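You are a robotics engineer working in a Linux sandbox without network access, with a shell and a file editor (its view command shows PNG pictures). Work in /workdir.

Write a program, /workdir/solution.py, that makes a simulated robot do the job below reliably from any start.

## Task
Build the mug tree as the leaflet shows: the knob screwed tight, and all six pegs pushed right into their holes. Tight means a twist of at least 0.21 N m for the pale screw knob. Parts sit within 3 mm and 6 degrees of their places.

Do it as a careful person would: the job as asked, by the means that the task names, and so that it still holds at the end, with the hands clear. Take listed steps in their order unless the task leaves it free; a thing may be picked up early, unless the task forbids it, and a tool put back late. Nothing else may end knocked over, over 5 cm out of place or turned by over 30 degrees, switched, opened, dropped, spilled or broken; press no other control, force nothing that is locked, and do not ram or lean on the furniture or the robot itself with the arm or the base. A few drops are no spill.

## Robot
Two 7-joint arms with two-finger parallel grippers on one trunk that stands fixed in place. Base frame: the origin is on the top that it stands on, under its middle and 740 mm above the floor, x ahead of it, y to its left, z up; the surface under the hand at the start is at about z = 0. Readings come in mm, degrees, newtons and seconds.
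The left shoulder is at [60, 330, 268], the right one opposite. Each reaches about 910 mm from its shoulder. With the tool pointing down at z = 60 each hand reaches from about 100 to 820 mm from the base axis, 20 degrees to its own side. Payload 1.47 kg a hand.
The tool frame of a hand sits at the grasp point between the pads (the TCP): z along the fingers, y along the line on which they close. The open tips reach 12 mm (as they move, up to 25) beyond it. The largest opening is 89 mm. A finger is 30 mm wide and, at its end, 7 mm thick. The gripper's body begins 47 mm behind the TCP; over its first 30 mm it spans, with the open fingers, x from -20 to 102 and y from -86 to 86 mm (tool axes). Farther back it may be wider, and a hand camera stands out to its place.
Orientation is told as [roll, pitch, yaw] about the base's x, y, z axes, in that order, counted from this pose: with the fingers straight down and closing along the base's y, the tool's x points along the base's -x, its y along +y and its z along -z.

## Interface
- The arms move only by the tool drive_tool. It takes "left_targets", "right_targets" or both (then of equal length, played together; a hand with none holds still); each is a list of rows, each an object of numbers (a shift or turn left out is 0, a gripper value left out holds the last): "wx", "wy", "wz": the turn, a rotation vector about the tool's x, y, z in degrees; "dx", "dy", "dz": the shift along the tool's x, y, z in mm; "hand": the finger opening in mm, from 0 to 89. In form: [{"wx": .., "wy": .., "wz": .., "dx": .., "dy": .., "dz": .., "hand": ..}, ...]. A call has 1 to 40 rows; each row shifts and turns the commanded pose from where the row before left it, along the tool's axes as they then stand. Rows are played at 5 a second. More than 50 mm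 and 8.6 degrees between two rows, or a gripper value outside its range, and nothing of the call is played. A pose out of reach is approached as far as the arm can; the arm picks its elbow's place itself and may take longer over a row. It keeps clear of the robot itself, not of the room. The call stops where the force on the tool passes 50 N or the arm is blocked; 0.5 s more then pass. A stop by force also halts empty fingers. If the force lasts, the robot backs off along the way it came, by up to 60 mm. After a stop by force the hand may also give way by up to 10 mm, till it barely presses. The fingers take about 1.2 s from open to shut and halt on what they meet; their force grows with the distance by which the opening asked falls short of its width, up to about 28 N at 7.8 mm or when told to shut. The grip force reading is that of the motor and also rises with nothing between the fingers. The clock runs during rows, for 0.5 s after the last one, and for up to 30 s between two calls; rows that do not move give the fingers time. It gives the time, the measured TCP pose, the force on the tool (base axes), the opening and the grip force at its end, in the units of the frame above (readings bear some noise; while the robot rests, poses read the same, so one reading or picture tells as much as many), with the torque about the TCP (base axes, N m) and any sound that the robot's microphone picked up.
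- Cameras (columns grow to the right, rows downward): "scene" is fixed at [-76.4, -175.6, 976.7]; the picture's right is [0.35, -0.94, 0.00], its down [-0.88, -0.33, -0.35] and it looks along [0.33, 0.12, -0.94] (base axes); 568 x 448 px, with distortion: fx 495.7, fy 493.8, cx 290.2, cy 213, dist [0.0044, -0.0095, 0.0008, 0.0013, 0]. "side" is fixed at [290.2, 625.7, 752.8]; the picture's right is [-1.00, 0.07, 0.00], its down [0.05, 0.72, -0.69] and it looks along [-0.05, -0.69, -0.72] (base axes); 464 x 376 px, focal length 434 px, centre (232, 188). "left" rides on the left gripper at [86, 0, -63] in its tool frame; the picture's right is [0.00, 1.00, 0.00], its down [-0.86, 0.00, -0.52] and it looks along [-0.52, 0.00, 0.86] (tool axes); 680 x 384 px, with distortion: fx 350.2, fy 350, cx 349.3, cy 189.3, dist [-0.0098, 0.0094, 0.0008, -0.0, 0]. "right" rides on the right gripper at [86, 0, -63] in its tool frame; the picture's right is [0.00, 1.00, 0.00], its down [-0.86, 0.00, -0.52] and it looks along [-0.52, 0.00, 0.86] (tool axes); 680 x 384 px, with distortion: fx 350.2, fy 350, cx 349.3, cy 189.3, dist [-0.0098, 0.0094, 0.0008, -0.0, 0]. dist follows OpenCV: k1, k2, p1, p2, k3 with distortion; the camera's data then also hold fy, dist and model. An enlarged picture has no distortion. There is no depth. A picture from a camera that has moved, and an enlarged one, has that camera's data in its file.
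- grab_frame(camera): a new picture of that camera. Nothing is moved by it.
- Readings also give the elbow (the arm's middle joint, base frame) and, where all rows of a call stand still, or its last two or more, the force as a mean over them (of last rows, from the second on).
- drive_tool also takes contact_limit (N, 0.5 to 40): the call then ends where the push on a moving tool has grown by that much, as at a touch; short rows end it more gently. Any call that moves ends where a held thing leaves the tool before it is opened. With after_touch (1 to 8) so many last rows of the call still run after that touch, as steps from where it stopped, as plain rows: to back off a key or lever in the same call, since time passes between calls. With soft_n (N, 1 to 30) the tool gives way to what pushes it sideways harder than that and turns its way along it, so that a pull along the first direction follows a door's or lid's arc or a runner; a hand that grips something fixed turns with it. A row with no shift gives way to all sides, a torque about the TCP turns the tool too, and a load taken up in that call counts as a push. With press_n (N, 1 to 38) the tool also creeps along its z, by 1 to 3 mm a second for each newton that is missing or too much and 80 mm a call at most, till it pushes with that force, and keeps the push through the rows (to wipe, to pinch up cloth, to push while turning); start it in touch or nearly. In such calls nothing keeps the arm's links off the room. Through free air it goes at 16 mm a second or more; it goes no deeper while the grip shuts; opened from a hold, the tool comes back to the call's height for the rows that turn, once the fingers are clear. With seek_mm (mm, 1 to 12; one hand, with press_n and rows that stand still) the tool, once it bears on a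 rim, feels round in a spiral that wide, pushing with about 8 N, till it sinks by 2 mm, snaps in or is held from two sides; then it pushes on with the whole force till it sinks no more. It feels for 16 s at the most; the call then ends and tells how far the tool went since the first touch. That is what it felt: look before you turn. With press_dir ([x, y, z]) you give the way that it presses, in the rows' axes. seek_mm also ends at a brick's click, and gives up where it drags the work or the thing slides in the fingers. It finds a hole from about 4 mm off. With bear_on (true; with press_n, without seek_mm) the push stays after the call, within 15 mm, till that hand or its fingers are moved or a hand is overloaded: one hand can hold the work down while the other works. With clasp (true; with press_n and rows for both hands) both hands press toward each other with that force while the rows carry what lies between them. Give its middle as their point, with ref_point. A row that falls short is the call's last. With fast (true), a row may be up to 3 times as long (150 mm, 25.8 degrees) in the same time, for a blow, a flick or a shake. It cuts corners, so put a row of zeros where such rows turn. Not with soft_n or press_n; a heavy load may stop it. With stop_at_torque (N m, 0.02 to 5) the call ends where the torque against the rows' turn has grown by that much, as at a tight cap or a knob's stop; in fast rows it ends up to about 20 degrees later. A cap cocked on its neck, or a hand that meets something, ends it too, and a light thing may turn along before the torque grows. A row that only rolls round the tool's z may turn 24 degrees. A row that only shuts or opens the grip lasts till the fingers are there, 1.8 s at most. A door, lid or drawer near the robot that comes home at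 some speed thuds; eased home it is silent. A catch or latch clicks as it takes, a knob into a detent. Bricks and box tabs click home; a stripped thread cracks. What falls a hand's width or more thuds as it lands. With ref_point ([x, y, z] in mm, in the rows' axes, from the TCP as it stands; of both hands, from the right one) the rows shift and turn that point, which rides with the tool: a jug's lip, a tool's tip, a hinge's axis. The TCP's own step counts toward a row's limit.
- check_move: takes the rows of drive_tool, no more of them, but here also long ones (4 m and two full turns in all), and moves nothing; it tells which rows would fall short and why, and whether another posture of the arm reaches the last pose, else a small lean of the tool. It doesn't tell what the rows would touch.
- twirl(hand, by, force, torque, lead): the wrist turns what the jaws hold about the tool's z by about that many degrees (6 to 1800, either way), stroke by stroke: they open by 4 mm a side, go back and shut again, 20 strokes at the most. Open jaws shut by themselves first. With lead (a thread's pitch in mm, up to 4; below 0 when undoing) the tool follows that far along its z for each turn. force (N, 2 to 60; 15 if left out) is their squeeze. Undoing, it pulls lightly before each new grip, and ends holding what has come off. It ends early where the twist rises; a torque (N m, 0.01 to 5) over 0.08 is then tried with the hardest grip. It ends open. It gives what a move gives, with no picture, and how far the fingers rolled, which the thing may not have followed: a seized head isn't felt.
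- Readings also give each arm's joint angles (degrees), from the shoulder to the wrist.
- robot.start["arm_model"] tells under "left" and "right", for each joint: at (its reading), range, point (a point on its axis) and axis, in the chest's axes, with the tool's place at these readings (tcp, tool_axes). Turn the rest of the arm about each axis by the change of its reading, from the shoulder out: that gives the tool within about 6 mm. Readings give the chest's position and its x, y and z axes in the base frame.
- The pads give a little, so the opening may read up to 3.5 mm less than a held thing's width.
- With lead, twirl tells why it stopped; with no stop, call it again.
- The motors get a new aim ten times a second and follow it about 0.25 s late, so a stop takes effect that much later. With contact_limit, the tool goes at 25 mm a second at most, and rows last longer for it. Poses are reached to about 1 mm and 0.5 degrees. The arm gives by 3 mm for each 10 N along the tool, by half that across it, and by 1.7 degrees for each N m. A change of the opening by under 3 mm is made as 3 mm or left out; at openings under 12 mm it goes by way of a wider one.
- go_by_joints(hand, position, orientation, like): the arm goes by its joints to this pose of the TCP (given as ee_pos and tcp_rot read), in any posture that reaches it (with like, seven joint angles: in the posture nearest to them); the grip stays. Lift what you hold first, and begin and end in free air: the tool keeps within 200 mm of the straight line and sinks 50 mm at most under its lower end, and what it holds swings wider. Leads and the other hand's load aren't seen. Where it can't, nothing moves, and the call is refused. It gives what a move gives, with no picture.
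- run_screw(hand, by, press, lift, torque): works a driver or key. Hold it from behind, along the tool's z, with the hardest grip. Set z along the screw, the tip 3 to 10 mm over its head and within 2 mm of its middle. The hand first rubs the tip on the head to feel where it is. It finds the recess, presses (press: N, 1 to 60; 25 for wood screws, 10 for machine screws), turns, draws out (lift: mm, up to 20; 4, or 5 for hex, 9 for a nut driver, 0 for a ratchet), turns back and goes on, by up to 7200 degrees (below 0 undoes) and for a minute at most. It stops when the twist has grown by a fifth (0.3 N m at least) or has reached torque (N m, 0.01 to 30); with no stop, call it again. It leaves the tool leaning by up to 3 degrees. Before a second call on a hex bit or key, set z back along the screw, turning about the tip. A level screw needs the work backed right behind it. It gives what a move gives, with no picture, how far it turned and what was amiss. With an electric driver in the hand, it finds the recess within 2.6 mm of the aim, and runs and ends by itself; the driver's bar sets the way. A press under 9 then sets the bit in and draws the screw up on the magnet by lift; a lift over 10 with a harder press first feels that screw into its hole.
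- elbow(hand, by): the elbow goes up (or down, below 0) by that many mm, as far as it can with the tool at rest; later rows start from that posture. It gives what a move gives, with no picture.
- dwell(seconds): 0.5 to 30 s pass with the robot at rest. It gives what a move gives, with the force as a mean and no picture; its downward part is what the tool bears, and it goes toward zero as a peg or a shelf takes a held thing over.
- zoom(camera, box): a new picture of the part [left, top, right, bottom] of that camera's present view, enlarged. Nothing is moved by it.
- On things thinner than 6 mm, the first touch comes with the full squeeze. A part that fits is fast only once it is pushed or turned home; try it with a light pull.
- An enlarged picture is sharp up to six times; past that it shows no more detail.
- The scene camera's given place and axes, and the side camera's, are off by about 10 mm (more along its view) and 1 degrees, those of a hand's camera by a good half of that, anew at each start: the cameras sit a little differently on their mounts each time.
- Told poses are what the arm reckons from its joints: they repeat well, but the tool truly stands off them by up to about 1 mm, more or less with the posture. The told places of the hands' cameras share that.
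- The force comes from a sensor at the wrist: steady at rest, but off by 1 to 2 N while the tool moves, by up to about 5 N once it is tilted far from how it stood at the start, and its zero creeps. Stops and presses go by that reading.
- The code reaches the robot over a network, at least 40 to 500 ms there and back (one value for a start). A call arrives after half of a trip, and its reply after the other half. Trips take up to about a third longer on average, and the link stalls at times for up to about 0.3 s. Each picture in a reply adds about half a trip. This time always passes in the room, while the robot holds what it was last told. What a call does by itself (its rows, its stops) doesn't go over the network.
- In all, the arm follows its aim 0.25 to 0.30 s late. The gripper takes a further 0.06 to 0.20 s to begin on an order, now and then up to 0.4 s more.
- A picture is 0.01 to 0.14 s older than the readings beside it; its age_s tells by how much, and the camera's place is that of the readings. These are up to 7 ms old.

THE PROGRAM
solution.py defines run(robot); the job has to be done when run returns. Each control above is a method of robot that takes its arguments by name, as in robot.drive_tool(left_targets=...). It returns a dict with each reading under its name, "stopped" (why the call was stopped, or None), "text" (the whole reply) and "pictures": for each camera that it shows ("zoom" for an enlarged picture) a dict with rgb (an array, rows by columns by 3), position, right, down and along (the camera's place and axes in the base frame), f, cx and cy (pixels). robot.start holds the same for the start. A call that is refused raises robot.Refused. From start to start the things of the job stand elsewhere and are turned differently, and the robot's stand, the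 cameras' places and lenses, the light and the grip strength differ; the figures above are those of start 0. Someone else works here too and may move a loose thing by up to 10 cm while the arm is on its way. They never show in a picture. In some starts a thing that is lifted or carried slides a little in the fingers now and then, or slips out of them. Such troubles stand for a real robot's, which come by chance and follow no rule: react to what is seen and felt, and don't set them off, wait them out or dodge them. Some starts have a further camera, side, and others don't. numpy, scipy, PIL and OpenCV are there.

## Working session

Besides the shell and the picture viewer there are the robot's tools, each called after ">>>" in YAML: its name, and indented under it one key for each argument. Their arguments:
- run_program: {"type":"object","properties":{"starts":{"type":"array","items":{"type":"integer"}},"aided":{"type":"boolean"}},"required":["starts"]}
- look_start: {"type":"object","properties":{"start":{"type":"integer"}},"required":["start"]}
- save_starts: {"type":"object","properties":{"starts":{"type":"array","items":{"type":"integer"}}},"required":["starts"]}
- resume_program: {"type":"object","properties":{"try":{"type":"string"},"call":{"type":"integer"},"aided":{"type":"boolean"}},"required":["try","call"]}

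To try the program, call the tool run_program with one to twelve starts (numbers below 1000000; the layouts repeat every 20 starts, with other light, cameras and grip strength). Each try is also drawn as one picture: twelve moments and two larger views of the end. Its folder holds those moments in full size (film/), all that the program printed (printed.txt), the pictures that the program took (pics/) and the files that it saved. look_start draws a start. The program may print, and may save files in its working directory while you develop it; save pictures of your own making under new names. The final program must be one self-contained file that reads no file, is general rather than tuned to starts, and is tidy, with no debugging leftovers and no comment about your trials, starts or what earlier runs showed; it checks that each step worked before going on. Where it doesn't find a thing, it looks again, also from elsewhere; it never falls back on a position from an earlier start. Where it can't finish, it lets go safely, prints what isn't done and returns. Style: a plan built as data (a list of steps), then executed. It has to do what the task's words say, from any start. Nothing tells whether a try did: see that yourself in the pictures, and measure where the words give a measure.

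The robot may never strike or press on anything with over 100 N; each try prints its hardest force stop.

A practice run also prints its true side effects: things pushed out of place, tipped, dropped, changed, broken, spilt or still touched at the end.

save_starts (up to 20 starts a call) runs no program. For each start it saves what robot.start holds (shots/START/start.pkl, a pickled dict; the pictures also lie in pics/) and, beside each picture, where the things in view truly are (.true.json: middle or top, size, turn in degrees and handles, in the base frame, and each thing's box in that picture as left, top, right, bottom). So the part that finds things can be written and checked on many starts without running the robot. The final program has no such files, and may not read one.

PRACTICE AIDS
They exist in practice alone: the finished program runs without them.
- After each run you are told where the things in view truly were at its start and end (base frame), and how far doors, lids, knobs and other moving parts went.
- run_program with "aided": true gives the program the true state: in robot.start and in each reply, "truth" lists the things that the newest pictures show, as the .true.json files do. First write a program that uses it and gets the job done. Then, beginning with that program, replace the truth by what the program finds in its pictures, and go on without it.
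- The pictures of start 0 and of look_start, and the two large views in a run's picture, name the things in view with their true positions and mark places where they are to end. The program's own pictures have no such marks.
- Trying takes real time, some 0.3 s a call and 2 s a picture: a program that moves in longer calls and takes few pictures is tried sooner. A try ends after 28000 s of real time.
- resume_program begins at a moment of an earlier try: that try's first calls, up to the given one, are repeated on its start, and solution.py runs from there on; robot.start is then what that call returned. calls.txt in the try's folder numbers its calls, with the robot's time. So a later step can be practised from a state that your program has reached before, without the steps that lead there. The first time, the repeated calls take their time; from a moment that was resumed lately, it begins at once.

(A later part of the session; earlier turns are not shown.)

```bash
cd /workdir; cat src/40_bench.py src/50_hands.py
```

```text
# ---------------------------------------------------------------- what stands where

KIT = {HUB: 2, SPACER: 1, COLLAR: 1, KNOB: 1, PEG: 6}
UNSEEN_TABLE = (280.0, 0.0, 520.0, 0.0, 285.0)
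SWEEP = [(112, 345, 408), (72, 310, 450)]  # the room that a hand needs to turn the knob: radius, bottom, top


class Camera:
    """A hand's camera, with its true place on the hand and the tones in which it shows the table."""

    def __init__(self, arm):
        self.arm, self.rig = arm, arm.rig
        self.mount, self.table = pose(CAMERA_PLACE, CAMERA_AXES), None

    def look(self, point=None, size=None):
        """A new view; with a point, an enlarged one that shows `size` mm round it from top to bottom."""
        arm = self.arm
        frame, in_way = arm.pose @ self.mount, self.rig.other(arm).balls()
        if point is None:
            picture = self.rig.call("grab_frame", camera=arm.side)["pictures"][arm.side]
        else:
            lens = self.rig.robot.start["pictures"][arm.side]
            whole, local = np.array(lens["rgb"].shape[1::-1]), apply(inverse(frame), point)
            half = whole / 2 * np.clip(size * lens["f"] / local[2] / whole[1], 1 / 6, 0.99)
            middle = np.clip(local[:2] / local[2] * lens["f"] + [lens["cx"], lens["cy"]], half, whole - half)
            box = np.r_[middle - half, middle + half].round().astype(int).tolist()
            picture = self.rig.call("zoom", camera=arm.side, box=box)["pictures"]["zoom"]
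            in_way = in_way[norm(in_way[:, :3] - frame[:3, 3]) < norm(local)]
        return View(picture, frame, self.table, arm.pose, arm.opening, in_way)

    def calibrate(self, views):
        """Works out the camera's place and the table's tones from its first views, and puts those views right."""
        mount, agreement = camera_mount(views)
        if agreement < 0.4:
            raise Trouble(f"the {self.arm.side} camera does not show its fingers clearly")
        self.mount = mount
        for view in views:
            view.frame = view.tool @ mount
        self.table = table_tones(views)
        for view in views:
            view.table = self.table


class Bench:
    """What is known about the things on the table."""

    def __init__(self, rig):
        self.rig = rig
        self.leaflet = self.wall = self.foot = self.rod = None
        self.stack, self.pegs, self.loose, self.bystanders = [], [], [], []
        self.sockets, self.misses = [], []
        self.overviews = self.start_views()
        self.place_scenery(self.overviews)

    @property
    def tree(self):
        return [self.foot, self.rod, *self.stack, *self.pegs] if self.foot else []

    @property
    def hubs(self):
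        return [part for part in self.stack if part.shape is HUB]

    def move_tree(self, motion):
        for part in self.tree:
            part.frame = motion @ part.frame

    def obstacles(self, arm=None, without=()):
        """All that is in the way of this arm; without an arm, the robot's arms are left out."""
        found = Obstacles(TRUNK + [(x, y, 35, 0, BLOCK_TOP) for x, y, _ in self.sockets], [], self.leaflet, self.wall)
        if self.foot is None:
            found.cylinders.append(UNSEEN_TABLE)
        for thing in [*self.tree, *self.loose, *self.bystanders]:
            if thing not in without:
                found.cylinders += thing.cylinders() if thing.upright else []
                found.balls += [] if thing.upright else list(thing.balls())
        if arm:
            other = self.rig.other(arm)
            found.balls += [*other.balls(), (*other.linkage.shoulder, 120)]
            if other.duty == "screwing":
                found.cylinders += [(*self.foot.place[:2], *tier) for tier in SWEEP]
        return found

    def start_views(self):
        """The pictures of the start that show enough of the table to tell its tones."""
        views = []
        for name, picture in self.rig.robot.start["pictures"].items():
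            own = [(arm.pose, arm.opening) for arm in self.rig.arms if arm.side == name] or [(None, None)]
            arms = np.concatenate([arm.balls() for arm in self.rig.arms if arm.side != name])
            view = View(picture, told_frame(picture), None, *own[0], arms)
            view.table = table_tones([view])
            if view.table is not None:
                views.append(view)
        return views

    def place_scenery(self, views):
        """Finds the leaflet and the wall, and leaves the leaflet's pictures of the parts out of these views."""
        leaflet = find_leaflet(views)
        self.leaflet = self.leaflet if leaflet is None else leaflet
        for view in views if self.leaflet is not None else ():
            view.paint(view.clear, apply(self.leaflet, LEAFLET_FACE), 0.0)
        self.wall = find_wall(views) or self.wall

    def wanted(self):
        """How many of each shape should be loose on the table."""
        used = [*self.stack, *self.pegs, *[arm.load for arm in self.rig.arms if arm.load]]
        return {shape: count - sum(part.shape is shape for part in used) for shape, count in KIT.items()}

    def missing(self):
        return [shape for shape, count in self.wanted().items() if sum(t.shape is shape for t in self.loose) < count]

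    def places(self, step):
        """Where a loose thing might rest: not in anything solid, nor where two close looks have shown nothing."""
        places = grid(*WORK_AREA, step)
        solid = Obstacles(TRUNK + [(*arm.linkage.shoulder[:2], 55, 0, 99) for arm in self.rig.arms], wall=self.wall)
        solid.cylinders += [(*a[:2], 12, 0, 99) for a, b in itertools.combinations(self.misses, 2) if norm(a - b) < 12]
        solid.cylinders += [tier for thing in [self.foot, *self.bystanders] for tier in thing.cylinders()]
        return places[solid.gap(np.c_[places + UP * 10, np.zeros(len(places))]) > 4]

    def take_stock(self, views, may_lie):
        """Finds everything anew in views from above. What none of them shows is taken to be where it was."""
        self.place_scenery(self.overviews + views)
        self.overviews = []
        self.place_foot(views)
        self.bystanders = find_mallet(views, self.places(8)) or self.bystanders
        for view, part in itertools.product(views, self.stack + self.pegs):
            view.paint(view.clear, apply(part.frame, part.shape.rings().reshape(-1, 3)), 0.0)
        unseen = [thing for thing in self.loose if not any(view.shows(thing.middle) for view in views)]
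        wanted = {shape: count - sum(t.shape is shape for t in unseen) for shape, count in self.wanted().items()}
        self.loose = unseen + find_parts(views, {s: n for s, n in wanted.items() if n > 0}, self.places(4), may_lie)
        for thing in self.loose:
            if thing.shape is HUB and thing.upright:
                thing.frame = hole_yaw(views, thing)[0].frame
        standing_pegs = [thing.place for thing in self.loose if socket(thing)]
        self.sockets = standing_pegs + [old for old in self.sockets if all(norm(old - new) > 8 for new in standing_pegs)]

    def place_foot(self, views):
        foot = find_foot(views)
        if foot and self.foot:
            self.move_tree(pose(foot.place - self.foot.place))
        elif foot:
            self.foot, self.rod = foot, Thing(ROD, foot.frame)
        elif self.foot is None:
            raise Lost("the foot is not to be seen")

    def confirm(self, view, thing, reach):
        """Measures a loose thing in a close view. Returns the motion from where it was thought to be."""
        others = [other for other in [*self.loose, *self.tree] if other is not thing]
        found, agreement = settle([view], thing, reach, others)
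        if agreement < 0.4 or presence(view, found) < 0.25:
            self.misses.append(thing.middle)
            raise Lost(f"the {thing.shape.name} is not where it was")
        motion, thing.frame = found.frame @ inverse(thing.frame), found.frame
        return motion

    def inspect(self, view, thing):
        """As confirm, for the first close view, which also tells which way the thing lies or where its holes are."""
        if not thing.upright:
            end_for_end = thing.moved(turned(rotation(UP * 180), thing.middle))
            if settle([view], end_for_end, 9)[1] > max(settle([view], thing, 9)[1] + 0.08, 0.5):
                thing.frame = end_for_end.frame
                raise Misjudged(f"the {thing.shape.name} lies the other way round")
        motion = self.confirm(view, thing, 9)
        if thing.shape is HUB and thing.upright:
            seen, darkness = hole_yaw([view], thing)
            if darkness > 0.3:
                error, thing.frame = wrap(seen.yaw - thing.yaw, 120), seen.frame
                if abs(error) > 12 and self.hubs:
                    raise Misjudged("the hub's holes lie otherwise than it seemed")
        return motion

    def measure_tree(self, views, parts, reach, hiding=()):
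        """Moves the tree to where these views show these parts of it."""
        others = [part for part in self.tree if part not in parts]
        found = fit(views, parts, (reach, reach, 1, 0, 0, 0), None, [*others, *hiding], reach, holes=False)
        if found.agreement < 0.4 or found.count < 20:
            raise Lost("the tree is not where it was")
        self.move_tree(pose(found.motion[:3, 3] * [1, 1, 0]))

    def measure_hub(self, view, hub, shift, turn, hiding=()):
        """A hub on the rod as a view from its side shows it; it may be off by about this shift and this turn.

        Returns None if none of its holes shows.
        """
        others = [*[part for part in self.tree if part not in (hub, self.rod)], *hiding]
        found = fit([view], [hub], (shift, shift, 2, 0, 0, 0), None, others, shift, holes=False)
        if found.agreement < 0.4:
            raise Lost("a hub is not where it should be")
        return measure_holes(view, hub.moved(found.motion), turn, others)

    def measure_seated_peg(self, view, peg):
        """How far a peg stands out of the place that it should have in its hole; None if it is not there."""
        found = fit([view], [peg], (1, 1, 5, 2, 2, 0), peg.frame, self.tree, 9, holes=False)
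        seen = peg.moved(found.motion)
        return (seen.place - peg.place) @ peg.axis if found.agreement + presence(view, seen) > 0.7 else None

    def free_spots(self, near, count=5):
        """Places of bare table in both arms' reach that have room round them, the nearest first."""
        places = grid((170, -220), (470, 260), 20)
        room = self.obstacles().gap(np.c_[places + UP * 30, np.zeros(len(places))])
        costs = norm(places - near) / 3 + np.abs(places[:, 1]) / 3 + 3 * np.maximum(110 - room, 0)
        spots = []
        for k in np.argsort(costs):
            if room[k] > 48 and len(spots) < count and all(norm(places[k] - spot) > 70 for spot in spots):
                spots.append(places[k])
        return spots


# ---------------------------------------------------------------- going, looking, taking

HOVER, USUAL_COST = 95.0, 7.0
RAISING_LEANS = [25, 15, -60, -70]  # at which a thing that lies can be taken so as to stand it up
STATIONS = [(400, 230, 165, 20.0), (310, 130, 90, 55.0), (310, 350, 90, WIDE_OPEN)]  # x, y, yaw, opening; left arm
STATION_HEIGHT = 410.0
PARKING_PLACES = [(x, y, STATION_HEIGHT) for x, y in ((320, 430), (300, 360), (220, 520), (140, 570))]


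@dataclass
class Grip:
    """How a part is taken: where on its axis, how far the fingertips go past that point, and at what lean."""
    height: float
    depth: float
    width: float
    opening: float
    lean: float

    def at(self, thing, yaw, lean=None):
        """The tool's pose. Close to the table, it grips nearer to the fingers' low corner and less deep."""
        lean = self.lean if lean is None else lean
        point = apply(thing.frame, UP * self.height)
        room = (point[2] if thing.upright else thing.shape.radius) - 2.5
        sin, cos = abs(np.sin(np.radians(lean))), np.cos(np.radians(lean))
        aside = np.clip(15 - (room - 6 * cos) / (sin + 1e-6), 0, 11) if lean else 0.0
        depth = min(self.depth, (room - (15 - aside) * sin) / cos)
        return pose_with([aside * np.sign(lean), 0, fingertip_reach(self.width) - depth], point, attitude(yaw, lean))

    def poses(self, thing, leans):
        yaws = np.arange(0, 360, 15) if thing.upright else bearing(thing.axis) + np.array([0, 180])
        return [self.at(thing, yaw, lean) for lean in leans for yaw in yaws]


GRIPS = {HUB: Grip(28, 11, 57.6, 82, 35), SPACER: Grip(28, 11, 35.5, 60, 35), COLLAR: Grip(10, 7, 35.6, 60, 0),
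         KNOB: Grip(25, 13, 30.8, 55, 0), PEG: Grip(49, 7, 14.0, 30, 0)}


def picking(grasp):
    return [backed(grasp, HOVER), grasp, shifted(grasp, UP * 90)]


def withdrawn(T):
    """Where a hand goes once it has let go: straight up if it points down, else mostly outward."""
    outward = -T[:3, 2] * [1, 1, 0]
    return shifted(T, UP * 90 if norm(outward) < 0.3 else unit(outward) * 105 + UP * 25)


class Hands:
    """What the two arms can do with loose things."""

    def __init__(self, robot):
        self.rig = Rig(robot)
        self.bench = Bench(self.rig)
        self.cameras = {arm: Camera(arm) for arm in self.rig.arms}

    @property
    def free_arms(self):
        return [arm for arm in self.rig.arms if arm.duty in (None, "parked") and not arm.load]

    def carrier(self, shape):
        return next((arm for arm in self.rig.arms if arm.load and arm.load.shape is shape), None)

    def travel(self, arm, choices, opening=None):
        """Takes the arm to the first pose of the best manoeuvre. Returns that one's index, or None if none works."""
        for route in Planner(arm, self.bench, opening, arm.load).routes(choices)[:8]:
            if arm.can_follow(np.concatenate([route.path, route.work])):
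                arm.duty = None
                steps = np.clip(np.minimum(route.gaps, np.roll(route.gaps, -1)), 20, ROW_SHIFT)
                stopped = arm.follow(resample(arm.aim, route.path, steps), opening)
                if stopped:
                    raise Lost(f"the {arm.side} arm was stopped on its way")
                if not arm.is_at(route.path[-1], 8):
                    raise Trouble(f"the {arm.side} arm fell short")
                return route.choice
        return None

    def go(self, arm, choices, opening=None):
        """As travel, but with the other arm out of the way, and by way of its own parking place if need be."""
        self.park(self.rig.other(arm))
        choice = self.travel(arm, choices, opening)
        if choice is None and arm.duty is None:
            self.park(arm)
            choice = self.travel(arm, choices, opening)
        if choice is None:
            raise NoWay(f"the {arm.side} arm finds no way")
        return choice

    def park(self, arm):
        """Takes an arm that has no duty up and out to its own side, well away from the tree."""
        if arm.duty is None:
            side = np.sign(arm.linkage.shoulder[1])
            places = np.repeat(PARKING_PLACES, 5, 0) * [1, side, 1]
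            poses = [[pose(place, attitude(side * (45 * (k % 5) - 270)))] * 2 for k, place in enumerate(places)]
            tree = self.bench.foot.place if self.bench.foot else np.zeros(3)
            costs = np.repeat([0, 3, 3, 4], 5) + np.maximum(300 - norm((places - tree)[:, :2]), 0) / 15
            if self.travel(arm, Choices(poses, costs=costs)) is not None:
                arm.duty = "parked"
                arm.straighten()

    def views_from_above(self, arm, shift):
        """Views of the arm's half of the table, each at another opening of the fingers."""
        side, views = np.sign(arm.linkage.shoulder[1]), []
        changes = np.array(list(itertools.product((0, -50), (0, 50), (0, -20, 20))))
        for x, y, yaw, opening in STATIONS:
            poses = [[pose([x + dx + shift[0], side * (y + dy + shift[1]), STATION_HEIGHT],
                           attitude(side * (yaw + turn + shift[2]), -15))] * 2 for dx, dy, turn in changes]
            self.park(self.rig.other(arm))
            if self.travel(arm, Choices(poses, costs=np.abs(changes) @ [0.1, 0.1, 0.2]), opening) is not None:
                views.append(self.cameras[arm].look())
        if self.cameras[arm].table is None:
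            self.cameras[arm].calibrate(views)
        return views

    def survey(self, may_lie=tuple(KIT)):
        """Looks the table over with each free hand, from further places for as long as a part is missing."""
        views = []
        for shift in ((0, 0, 0), (70, 60, -40), (-70, -20, 40)):
            for arm in self.free_arms:
                views += self.views_from_above(arm, shift)
            if views:
                self.bench.take_stock(views, may_lie)
            if not self.bench.missing():
                return
            may_lie = tuple(KIT)

    def grasp_options(self, things, arms, leans, onward):
        """Yields arm, thing and grasp wherever one of the choices `onward(arm, load)` can follow, the best first."""
        for arm in arms:
            self.park(self.rig.other(arm))
        queue = []
        for thing, arm in itertools.product(things, arms):
            grasps = GRIPS[thing.shape].poses(thing, leans)
            choices = Choices([picking(grasp) for grasp in grasps], [thing])
            routes = Planner(arm, self.bench, GRIPS[thing.shape].opening).routes(choices)
            queue += [(route.cost + USUAL_COST, arm, thing, grasps[choice], route)
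                      for choice, route in {route.choice: route for route in routes[::-1]}.items()]
        while queue:
            queue.sort(key=lambda option: -option[0])
            _, arm, thing, grasp, route = queue.pop()
            if route is None:
                yield arm, thing, grasp
                continue
            load = thing.moved(inverse(grasp))
            planner = Planner(arm, self.bench, GRIPS[thing.shape].width, load, (route.work[-1], route.joints))
            for best in planner.routes(onward(arm, load), [thing])[:1]:
                queue.append((route.cost + best.cost, arm, thing, grasp, None))

    def take_any(self, *what):
        """Takes a thing by the first of the grasp options that the robot can do. Returns the arm, or None."""
        for arm, thing, grasp in itertools.islice(self.grasp_options(*what), 12):
            with contextlib.suppress(NoWay):
                self.take(arm, thing, grasp)
                return arm
        return None

    def take(self, arm, thing, grasp):
        """Looks at the thing from near, takes it and lifts it."""
        grip, camera = GRIPS[thing.shape], self.cameras[arm]
        self.go(arm, Choices([picking(grasp)], [thing]), grip.opening)
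        grasp = self.bench.inspect(camera.look(), thing) @ grasp
        arm.steer(backed(grasp, 62))
        blocked = arm.steer(backed(grasp, 10), contact_limit=5) or arm.steer(grasp, 5, contact_limit=5)
        try:
            if blocked and not arm.is_at(grasp):
                raise Lost(f"something is in the way to the {thing.shape.name}")
            self.bench.confirm(camera.look(), thing, 4)
            if abs(arm.set_fingers(0) - grip.width) > 4:
                raise Lost(f"the fingers did not close on the {thing.shape.name}")
        except Lost:
            arm.release(grip.opening)
            arm.move(backed(arm.aim, HOVER))
            raise
        load = thing.moved(inverse(arm.pose))
        arm.load = load.moved(pose([0, -load.middle[1], 0]))
        self.bench.loose.remove(thing)
        arm.move(shifted(arm.aim, UP * 30), 10)
        arm.move(shifted(arm.aim, UP * 60))

    def fetch(self, shape, arms, onward):
        """Returns the arm that holds a part of this shape, ready for the choices `onward(arm, load)`."""
        for _ in range(4):
            if self.carrier(shape):
                return self.carrier(shape)
            things = sorted((thing for thing in self.bench.loose if thing.shape is shape),
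                            key=lambda thing: norm(thing.place - self.bench.foot.place))
            if not things:
                raise Lost(f"no {shape.name} is to be seen")
            standing_up = [thing for thing in things if thing.upright]
            if (self.take_any(standing_up, arms, [GRIPS[shape].lean], onward)
                    or shape is PEG and self.take_any(things, arms, [0, 20, 38, -12, -42, -55], onward)):
                return self.carrier(shape)
            self.bring_within_reach(things[0])
        raise Trouble(f"the {shape.name} cannot be taken as it must be")

    def bring_within_reach(self, thing):
        """Stands a thing on a free spot in front of the robot; if it lies too awkwardly for that, lays it better."""
        leans = [0, 25, -25, -50] if thing.upright else RAISING_LEANS
        if not self.relocate(thing, leans, self.stands(thing)):
            if thing.upright or not self.relocate(thing, [0, 20, -20], self.beds(thing)):
                raise NoWay(f"the {thing.shape.name} is out of reach")

    def stands(self, thing):
        """Frames, each with its cost, in which a thing could stand near where it is."""
        return [(upright(spot, yaw), 0.7 * rank) for rank, spot in enumerate(self.bench.free_spots(thing.middle))
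                for yaw in range(0, 360, 30)]

    def beds(self, thing):
        """Frames, each with its cost, in which a thing that lies could be taken so as to stand it up."""
        beds = [thing.moved(upright(spot, turn) @ pose(thing.middle * [-1, -1, 0]))
                for spot in self.bench.free_spots(thing.middle) for turn in range(0, 360, 30)]
        grip, costs = GRIPS[thing.shape], {}
        pickings = [picking(grip.at(bed, bearing(bed.axis) + 180 * (lean > 0), lean)) for lean in RAISING_LEANS for bed in beds]
        routes = [route for arm in self.free_arms
                  for route in Planner(arm, self.bench, grip.opening).routes(Choices(pickings), [thing])]
        for route in routes:
            bed = beds[route.choice % len(beds)]
            costs[bed] = min(route.cost, costs.get(bed, np.inf))
        return [(bed.frame, cost) for bed, cost in costs.items()]

    @staticmethod
    def settings(load, rests):
        """Ways to set a load down in any of these frames."""
        ends = [frame @ inverse(load.frame) for frame, _ in rests]
        return Choices([[shifted(end, UP * 50), end, backed(end, 70)] for end in ends], costs=[cost for _, cost in rests])

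    def relocate(self, thing, leans, rests):
        """Takes a thing at one of these leans and sets it down in one of these frames. Returns whether it could."""
        arm = self.take_any([thing], self.free_arms, leans, lambda _, load: self.settings(load, rests))
        if arm:
            self.set_down(arm, rests)
        return arm is not None

    def set_down(self, arm, rests):
        rest = Thing(arm.load.shape, rests[self.go(arm, self.settings(arm.load, rests))][0])
        self.measure_load(arm, [self.cameras[arm].look()])
        end = rest.frame @ inverse(arm.load.frame)
        arm.steer(shifted(end, UP * 15))
        arm.steer(shifted(end, -UP * 4), 4, contact_limit=3)
        self.bench.loose.append(rest.moved(pose((arm.carried.middle - rest.middle) * [1, 1, 0])))
        arm.release(GRIPS[rest.shape].opening)
        arm.move(backed(arm.aim, 70))

    def measure_load(self, arm, views):
        """Sees how the load sits in the fingers, since it may have slid."""
        views = [view.in_tool_frame() for view in views]
        pivot = pose(apply(arm.load.frame, UP * GRIPS[arm.load.shape].height))
        shifted_a_bit = fit(views, [arm.load], (1.5, 0.3, 1.5, 0.2, 0.2, 0.2), pivot, reach=3, holes=False)
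        slid = fit(views, [arm.load], (5, 0.3, 5, 0.4, 6, 0.4), pivot, reach=12, holes=False)
        arm.load = arm.load.moved((slid if slid.agreement > shifted_a_bit.agreement + 0.06 else shifted_a_bit).motion)
```

```bash
cd /workdir; cat src/60_tree.py src/70_plan.py
```

```text
# ---------------------------------------------------------------- building

SEATS = {"lower hub": 98.0, "spacer": 148.0, "upper hub": 200.0, "collar": 250.0, "knob": 270.0}
THREAD_START, PITCH = 279.5, 1.25
TIGHT, AMPLY_TIGHT = 0.27, 0.38  # N m
PEG_DEPTH = 22.0
SCOOP = [(-7, -3), (-3, -2.8), (-1, 0), (0.5, 1.5), (6, 1), (14, 0)]  # depth and rise of a peg's end on its way in
HOLD_FORCE, FOOT_FORCE = 12.0, 20.0
TURN_STROKE = 60.0
NUDGES = 1.5 * np.array([(0, 0), (1, 0), (-1, 0), (0, 1), (0, -1)])


def peg_frame(hub_frame, angle, depth, roll=0.0):
    """A peg whose end is this deep in a hub's hole; with no roll, its x points down."""
    mouth = hub_frame @ upright(0, angle) @ pose(hole(0.0)[0], rotation([0, 90 - HOLE_RISE, 0]))
    return mouth @ upright(-UP * depth, roll)


def facing_camera(load):
    """The same load in a frame that has its x on the camera's side."""
    return Thing(load.shape, load.frame @ upright(0, bearing(CAMERA_PLACE @ load.frame[:3, :3])))


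class Builder(Hands):
    """The steps of the leaflet. Each may be called again after trouble, and then goes on from where things are."""

    def __init__(self, robot):
        super().__init__(robot)
        self.filled = []
        self.swapped = False

    def hand_for(self, place):
        """The arm nearer to a place, or the other one if the two have had to change roles."""
        return sorted(self.rig.arms, key=lambda arm: norm(arm.linkage.shoulder - place))[self.swapped]

    def bearing_to(self, arm):
        return bearing(arm.linkage.shoulder - self.bench.foot.place)

    # ---- parts on the rod

    def threadings(self, load, seat, yaws, sixths=0):
        """Ways to look at the rod from two sides, to slide a load down it, to screw it by sixths and to withdraw."""
        manoeuvres = []
        for yaw in yaws:
            above, *seated = (upright(self.bench.foot.place + UP * z, yaw - turn) @ inverse(load.frame)
                              for z, turn in [(ROD.height + 25, 0)] + [(seat, 60 * k) for k in range(sixths + 1)])
            manoeuvres.append([above @ pose([0, 40, 0]), above @ pose([0, -40, 0]), above, *seated, withdrawn(seated[-1])])
        return Choices(manoeuvres, self.bench.tree)

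    def thread(self, arm, seat, choices):
        """Brings the arm's load over the rod and lowers it to its seat. Returns the part as it should then sit."""
        bench, camera = self.bench, self.cameras[arm]
        _, aside, above, *_ = choices.manoeuvres[self.go(arm, choices)]
        yaw = arm.load.moved(above).yaw
        views = [camera.look()]
        arm.move(aside)
        views.append(camera.look())
        self.measure_load(arm, views)
        if arm.load.shape is HUB:
            arm.load = measure_holes(views[1].in_tool_frame(), arm.load) or arm.load
        bench.measure_tree(views, [bench.rod, *bench.stack[-1:]], 9)
        tip, sideways = bench.foot.place + UP * ROD.height, arm.aim[:3, 1]
        for height in (22, 11):
            arm.steer(upright(tip + UP * height, yaw) @ inverse(arm.load.frame))
        for nudge in NUDGES @ [np.cross(sideways, UP), sideways]:
            arm.steer(upright(tip + UP * 4 + nudge, yaw) @ inverse(arm.load.frame))
            if self.sink(arm, max(seat, ROD.height - 6), 3) < 3:
                break
            arm.move(shifted(arm.aim, UP * 8))
        else:
            arm.move(shifted(arm.aim, UP * 20))
            raise Trouble(f"the {arm.load.shape.name} misses the rod")
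        part = Thing(arm.load.shape, upright(bench.foot.place + UP * seat, arm.carried.yaw))
        for tilt in (0, 0, 2, -4, 6, -8):
            if arm.load is None or arm.carried.place[2] < seat + 12:
                return part
            if tilt:
                arm.move(turned(rotation(sideways * tilt), arm.carried.place + UP * 8) @ arm.aim)
            with contextlib.suppress(Lost):  # what slips out now lands on its seat
                self.sink(arm, seat, 10)
        arm.move(shifted(arm.aim, UP * (ROD.height + 25 - arm.carried.place[2])), 10)
        raise Trouble(f"the {part.shape.name} binds on the rod")

    @staticmethod
    def sink(arm, height, step):
        """Lowers the load a little past this height, or till it meets something. Returns how far short it is."""
        arm.move(shifted(arm.aim, UP * (height - 4 - arm.carried.place[2])), step, contact_limit=8)
        return arm.carried.place[2] - height

    def stack(self, shape, seat):
        """Slides a part down the rod; a second hub with its holes between those of the first."""
        bench = self.bench
        second_hub = shape is HUB and bench.hubs
        yaws = bench.hubs[0].yaw + np.array([60, 180, 300]) if second_hub else np.arange(0, 360, 20)
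        arm = self.fetch(shape, self.free_arms, lambda _, load: self.threadings(load, seat, yaws))
        part = self.thread(arm, seat, self.threadings(arm.load, seat, yaws))
        arm.release(GRIPS[shape].opening)
        arm.move(withdrawn(arm.aim), 25)
        view = self.cameras[arm].look(part.middle, 130)
        found = fit([view], [part], (2, 2, 2, 0, 0, 0), None, bench.tree, 3, holes=False)
        if found.agreement < 0.4 or presence(view, part) < 0.25:
            raise Lost(f"the {shape.name} is not on its seat")
        bench.stack.append(part)
        if shape is HUB:
            part.frame = upright(part.place, (bench.measure_hub(view, part, 2, 60) or part).yaw)
        if second_hub:
            self.stagger_hubs(arm)

    def stagger_hubs(self, arm):
        """Turns the upper hub till its holes lie midway between those of the lower one."""
        bench, grip = self.bench, GRIPS[HUB]
        for _ in range(3):
            for hub in bench.hubs:
                seen = bench.measure_hub(self.cameras[arm].look(hub.middle, 85), hub, 3, 60) or hub
                hub.frame = upright(hub.place, seen.yaw)
            lower, upper = bench.hubs
            error = wrap(upper.yaw - lower.yaw - 60, 120)
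            if abs(error) < 1.2:
                return
            grasp = grip.at(upper, bearing(arm.aim[:3, 2]))
            arm.steer(backed(grasp, 15))
            arm.steer(grasp, contact_limit=5)
            arm.set_fingers(0)
            turn = turned(rotation(-UP * error), upper.place)
            lifted = shifted(arm.aim, UP * 2.5)
            swing_round = [turned(rotation(-UP * part), upper.place) @ lifted for part in np.linspace(0, error, 9)]
            arm.follow(np.array([lifted, *swing_round, turn @ lifted, turn @ shifted(arm.aim, UP * 0.5)]))
            upper.frame = turn @ upper.frame
            arm.release(grip.opening)
            arm.move(withdrawn(arm.aim), 25)

    # ---- the knob

    def start_knob(self):
        """Sets the knob on the rod's end and gives it the first turn."""
        def choices(_, load):
            return self.threadings(load, THREAD_START, np.arange(0, 360, 20), 4)

        arm = self.fetch(KNOB, self.free_arms, choices)
        self.thread(arm, THREAD_START, choices(arm, arm.load))
        place, start = arm.carried.place, arm.aim
        angles = np.arange(0, arm.roll_room(1), ROW_TURN)
        arm.follow(np.array([shifted(turned(rotation(-UP * a), place) @ start, -UP * (2 + PITCH * a / 360))
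                             for a in angles]), pushing=True)
        arm.move(shifted(arm.aim, UP * 5), 2, pushing=True)
        pull = -arm.rest()[2]
        arm.move(shifted(arm.aim, -UP * 3), 2, pushing=True)
        pull += arm.rest()[2]
        if pull < 2:
            arm.move(shifted(arm.aim, UP * 25), 10)
            raise Trouble("the knob has not caught its thread")
        height = THREAD_START - PITCH * angles[-1] / 360
        self.bench.stack.append(Thing(KNOB, upright(self.bench.foot.place + UP * height)))
        arm.release(GRIPS[KNOB].opening)
        arm.duty = "screwing"

    def arm_on(self, duty):
        return next((arm for arm in self.rig.arms if arm.duty == duty), None)

    def over_knob(self, arm):
        """Sees where the knob is, and returns the grasp of it that keeps the hand's turn."""
        knob = self.bench.stack[-1]
        self.bench.measure_tree([self.cameras[arm].look(knob.middle, 120)], self.bench.stack[-3:], 8)
        return GRIPS[KNOB].at(knob, bearing(-arm.aim[:3, 0]))

    def reach_for_knob(self, arm, duty):
        """Brings the open fingers round the knob, with the camera on the side away from the other arm."""
        knob, yaws = self.bench.stack[-1], np.arange(0, 360, 15)
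        grasps = [GRIPS[KNOB].at(knob, yaw) for yaw in yaws]
        manoeuvres = [[backed(grasp, 65), grasp, grasp @ upright(0, -TURN_STROKE), grasp] for grasp in grasps]
        costs = 0.25 * np.maximum(np.abs(wrap(yaws - self.bearing_to(self.rig.other(arm)))) - 50, 0)
        self.go(arm, Choices(manoeuvres, [self.bench.rod, *self.bench.stack[-2:]], costs), GRIPS[KNOB].opening)
        grasp = self.over_knob(arm)
        arm.steer(backed(grasp, 42))
        if arm.steer(grasp, contact_limit=5) and not arm.is_at(grasp):
            arm.move(backed(arm.aim, 65))
            raise Lost("something is in the way to the knob")
        arm.duty = duty

    def press_foot(self, arm):
        """Holds the foot down with both fingertips on its disc."""
        foot = self.bench.foot
        presses = [pose_with([15 * np.sign(lean), 0, fingertip_reach(60)],
                             foot.place + heading(side) * 58 + UP * 19, attitude(side + 180 * (lean > 0), lean))
                   for lean in (35, 43, -56, -68) for side in range(0, 360, 15)]
        manoeuvres = [[backed(shifted(press, UP * 12), 70), shifted(press, UP * 12), press] for press in presses]
        _, above, press = manoeuvres[self.go(arm, Choices(manoeuvres, [foot]), 60)]
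        arm.steer(above, contact_limit=5)
        touched = arm.steer(shifted(press, -UP * 6), 4, contact_limit=4)
        arm.duty = "pressing"
        if not touched or not arm.is_at(press, 7):
            self.stand_off(arm)
            raise Lost("the foot is not under the fingers")
        arm.bear_down(FOOT_FORCE)

    def stand_off(self, arm):
        """Ends the arm's duty at the tree and takes it off."""
        if arm.duty == "pressing":
            arm.move(shifted(arm.aim, UP * 18), 10)
        elif arm.duty in ("screwing", "holding"):
            arm.set_fingers(GRIPS[KNOB].opening)
        else:
            return
        arm.duty = None
        arm.move(backed(arm.aim, 70))

    def tighten_knob(self):
        """Runs the knob down stroke by stroke while the other hand holds the foot, and twists it tight."""
        knob, arm = self.bench.stack[-1], self.arm_on("screwing")
        if arm is None:
            arm = self.hand_for(knob.place)
            self.reach_for_knob(arm, "screwing")
        arm.steer(self.over_knob(arm))
        self.press_foot(self.rig.other(arm))
        for _ in range(12):
            arm.roll(-arm.roll_room(-1), 44)
            before, room = arm.aim[2, 3], arm.roll_room(1)
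            stopped = arm.roll(room, 0, lead=PITCH, stop_at_torque=0.12)
            height = max(knob.place[2] + arm.aim[2, 3] - before, SEATS["knob"])
            knob.frame = upright(self.bench.foot.place + UP * height)
            if stopped and "torque" in stopped and self.twist(arm) >= TIGHT:
                knob.frame = upright(self.bench.foot.place + UP * SEATS["knob"])
                self.stand_off(arm)
                self.stand_off(self.rig.other(arm))
                self.swapped = False
                return
        raise Trouble("the knob does not get tight")

    @staticmethod
    def twist(arm):
        """Takes a new grip and turns by little steps till the twist is ample or the pads slip. Returns the twist."""
        arm.roll(-min(90, arm.roll_room(-1)), 44)
        zero, most = arm.twist, 0.0
        for _ in range(9):
            arm.roll(6, 0, 2.5, pushing=True)
            most = max(most, arm.twist - zero)
            if most > AMPLY_TIGHT:
                break
        return most

    # ---- pegs

    def insertions(self, load, hub_frames, angles, costs):
        """Ways to bring a peg into any of these holes; best with the fingers over and under it."""
        load = facing_camera(load)
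        end_in_sight = load.axis[2] < -0.6 and load.axis[0] < 0.25
        rolls = np.array([90, -90, 70, -70, 110, -110, 45, -45, 0] if end_in_sight else [])
        manoeuvres = [[peg_frame(frame, angle, depth, roll) @ inverse(load.frame) for depth in (-30, PEG_DEPTH, -55)]
                      for frame, angle in zip(hub_frames, angles) for roll in rolls]
        return Choices(manoeuvres, self.bench.stack[:-1], np.add.outer(costs, np.abs(np.abs(rolls) - 90) / 10).ravel())

    def present_hole(self, arm, hub, load):
        """Has the other hand turn the tree till a free hole of this hub is in the arm's reach, and hold it."""
        bench, holder = self.bench, self.rig.other(arm)
        fresh = holder.duty != "holding"
        if fresh:
            self.reach_for_knob(holder, "holding")
        options = [(angle, turn) for angle in HOLE_BEARINGS if (hub, angle) not in self.filled
                   for turn in range(0, 300, 20) if abs(wrap(hub.yaw + angle - turn - self.bearing_to(arm))) < 80]
        angles, turns = np.array(options).T
        frames = [hub.frame @ upright(0, -turn) for turn in turns]
        choices = self.insertions(load, frames, angles, 2 * (turns > 0) + turns / 30)
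        routes = Planner(arm, bench, GRIPS[PEG].width, load).routes(choices, away=bench.pegs)
        if not routes:
            raise NoWay("no hole can be reached")
        angle, turn = options[routes[0].choice * len(options) // len(choices.manoeuvres)]
        if turn or fresh:
            self.turn_tree(holder, turn)
        return angle

    def turn_tree(self, arm, angle):
        """Turns the tree on the table by its knob, the way that tightens it, and then holds it down."""
        bench, other = self.bench, self.rig.other(arm)
        if Obstacles([(*bench.foot.place[:2], 112, 110, 450)]).gap(other.balls()).min() < 5:
            self.park(other)
        arm.set_fingers(GRIPS[KNOB].opening)
        arm.steer(self.over_knob(arm))
        strokes = int(np.ceil(angle / TURN_STROKE))
        for _ in range(strokes):
            arm.roll(-angle / strokes, 46)
            arm.roll(angle / strokes, 0, 8)
        bench.move_tree(turned(rotation(-UP * angle), bench.foot.place))
        if abs(arm.set_fingers(0) - GRIPS[KNOB].width) > 4:
            raise Lost("the knob is not in the fingers")
        arm.bear_down(HOLD_FORCE)

    def take_peg(self, hub):
        """Gets a peg into one hand and a free hole of this hub into its reach. Returns the arm and the hole."""
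        arm = self.carrier(PEG)
        if arm:
            return arm, self.present_hole(arm, hub, arm.load)
        pegs = [thing for thing in self.bench.loose if thing.shape is PEG]
        if not pegs:
            raise Lost("no peg is to be seen")
        arm = self.hand_for(np.mean([peg.place for peg in pegs], 0))
        self.stand_off(arm)
        if arm.crooked:
            self.park(arm)
        lean = 0 if any(peg.upright for peg in pegs) else -42
        model = Thing(PEG, standing(PEG) if lean == 0 else lying(PEG, 0))
        angle = self.present_hole(arm, hub, model.moved(inverse(GRIPS[PEG].at(model, 0, lean))))
        return self.fetch(PEG, [arm], lambda _, load: self.insertions(load, [hub.frame], [angle], [0])), angle

    def sight_hole(self, arm, hub, angle, shift, turn):
        """Sees the peg in the fingers and the hub, and returns the hub's frame. The tree is taken to go with it."""
        camera = self.cameras[arm]
        arm.load = measure_peg(camera.look(apply(arm.carried.frame, UP * 18), 50).in_tool_frame(), arm.load)
        view = camera.look(apply(hub.frame, heading(angle) * 15 + UP * 25), 80)
        seen = self.bench.measure_hub(view, hub, shift, turn, [arm.carried])
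        if seen is None:
            raise Lost("the hole is not to be seen")
        level = np.array([1, 1, 0])
        self.bench.move_tree(upright(seen.place * level, seen.yaw) @ inverse(upright(hub.place * level, hub.yaw)))
        return seen.frame

    @staticmethod
    def push_in(arm, mouth, roll):
        """Scoops the peg's end into the hole that has this frame and pushes it home. Returns whether it got there."""
        def depth():
            return (mouth[:3, 3] - arm.carried.place) @ axis

        axis = mouth[:3, 2]
        path = np.array([mouth @ upright([-rise, 0, -deep], roll) @ inverse(arm.load.frame) for deep, rise in SCOOP])
        arm.steer(path[0], 10)
        free = arm.force
        arm.follow(resample(arm.aim, arm.aim @ inverse(arm.pose) @ path, 1.5), contact_limit=7, pushing=True)
        for beyond in (3.5, 6.5) if depth() > 9 else ():
            stopped = arm.move(shifted(arm.aim, -axis * (PEG_DEPTH + beyond - depth())), 3, contact_limit=13, pushing=True)
            if (stopped or (arm.force - free) @ axis > 3) and -3 < depth() - PEG_DEPTH < 5:
                return True
        arm.move(shifted(arm.aim, axis * (30 + depth())), 8)
        return False

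    def fit_peg(self, level):
        """Takes a peg and pushes it right into a free hole of the lower (0) or the upper (1) hub."""
        hub = self.bench.hubs[level]
        arm, angle = self.take_peg(hub)
        arm.load = facing_camera(arm.load)
        choices = self.insertions(arm.load, [hub.frame], [angle], [0])
        start = choices.manoeuvres[self.go(arm, choices)][0] @ arm.load.frame
        roll = bearing((inverse(peg_frame(hub.frame, angle, 0)) @ start)[:3, 0])
        for nudge in NUDGES:
            lined_up = peg_frame(self.sight_hole(arm, hub, angle, 8, 60), angle, -22, roll) @ inverse(arm.load.frame)
            if not arm.is_at(lined_up, 30):
                raise Misjudged("the peg and its hole are far out of line")
            arm.steer(lined_up, 10)
            seen = self.sight_hole(arm, hub, angle, 2, 4)
            if self.push_in(arm, peg_frame(seen, angle, 0) @ pose([*nudge, 0]), roll):
                break
        else:
            raise Trouble("the peg does not go into its hole")
        arm.release(GRIPS[PEG].opening)
        arm.move(backed(arm.aim, 75), 20)
        peg = Thing(PEG, peg_frame(seen, angle, PEG_DEPTH))
        proud = self.bench.measure_seated_peg(self.cameras[arm].look(apply(peg.frame, UP * 50), 110), peg)
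        if proud is None:
            raise Lost("the peg is not in its hole")
        self.bench.pegs.append(peg)
        self.filled.append((hub, angle))
        if proud > 3:
            self.press_head(arm, peg, proud)

    @staticmethod
    def press_head(arm, peg, proud):
        """Presses on the head of a peg that stands proud, with the shut fingertips."""
        start = arm.aim
        home = pose_with(UP * fingertip_reach(0), apply(peg.frame, UP * PEG.height), start[:3, :3])
        arm.move(shifted(home, peg.axis * (proud + 15)))
        arm.set_fingers(0)
        arm.steer(shifted(home, -peg.axis * 6), 3, contact_limit=15)
        arm.move(shifted(home, peg.axis * 25), 10)

    # ---- trouble and the end

    def recover(self, troubles):
        """Gets ready to try a step again after these troubles."""
        trouble, dead_ends = troubles[-1], sum(isinstance(trouble, NoWay) for trouble in troubles)
        if isinstance(trouble, Misjudged):
            return
        for arm in self.rig.arms:
            self.stand_off(arm)
        if isinstance(trouble, NoWay):
            self.swapped ^= len(self.bench.stack) == 5
            if dead_ends > 1:
                self.empty_hands()
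        if isinstance(trouble, Lost):
            self.survey()

    def empty_hands(self):
        for arm in self.rig.arms:
            if arm.load:
                self.set_down(arm, self.stands(arm.carried))

    def withdraw(self):
        """Lets go of the tree, sets down what is still held, and takes both hands away."""
        for arm in self.rig.arms:
            self.stand_off(arm)
        self.empty_hands()
        for arm in self.rig.arms:
            self.park(arm)


# ---------------------------------------------------------------- the plan

TRIES = 8
PLAN = [
    ("find the parts", Builder.survey, [(KNOB,)]),
    ("lower hub onto the rod", Builder.stack, [HUB, SEATS["lower hub"]]),
    ("long spacer onto the rod", Builder.stack, [SPACER, SEATS["spacer"]]),
    ("upper hub onto the rod, its holes between the lower ones", Builder.stack, [HUB, SEATS["upper hub"]]),
    ("short collar onto the rod", Builder.stack, [COLLAR, SEATS["collar"]]),
    ("knob onto its thread", Builder.start_knob, []),
    ("knob tight", Builder.tighten_knob, []),
    *[(f"lower peg {number}", Builder.fit_peg, [0]) for number in (1, 2, 3)],
    *[(f"upper peg {number}", Builder.fit_peg, [1]) for number in (1, 2, 3)],
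    ("hands clear", Builder.withdraw, []),
]


def carry_out(builder, name, action, arguments):
    """Does one step, trying again after trouble. Returns whether it is done."""
    troubles = []
    while len(troubles) < TRIES:
        try:
            if troubles:
                builder.recover(troubles)
            action(builder, *arguments)
            return True
        except Trouble as trouble:
            troubles.append(trouble)
            print(f"{name}: {trouble}")
    return False


def run(robot):
    builder = Builder(robot)
    for number, step in enumerate(PLAN):
        if not carry_out(builder, *step):
            carry_out(builder, *PLAN[-1])
            print("Not done:", "; ".join(name for name, _, _ in PLAN[number:-1]) or step[0])
            return
    print("The mug tree is built.")
```

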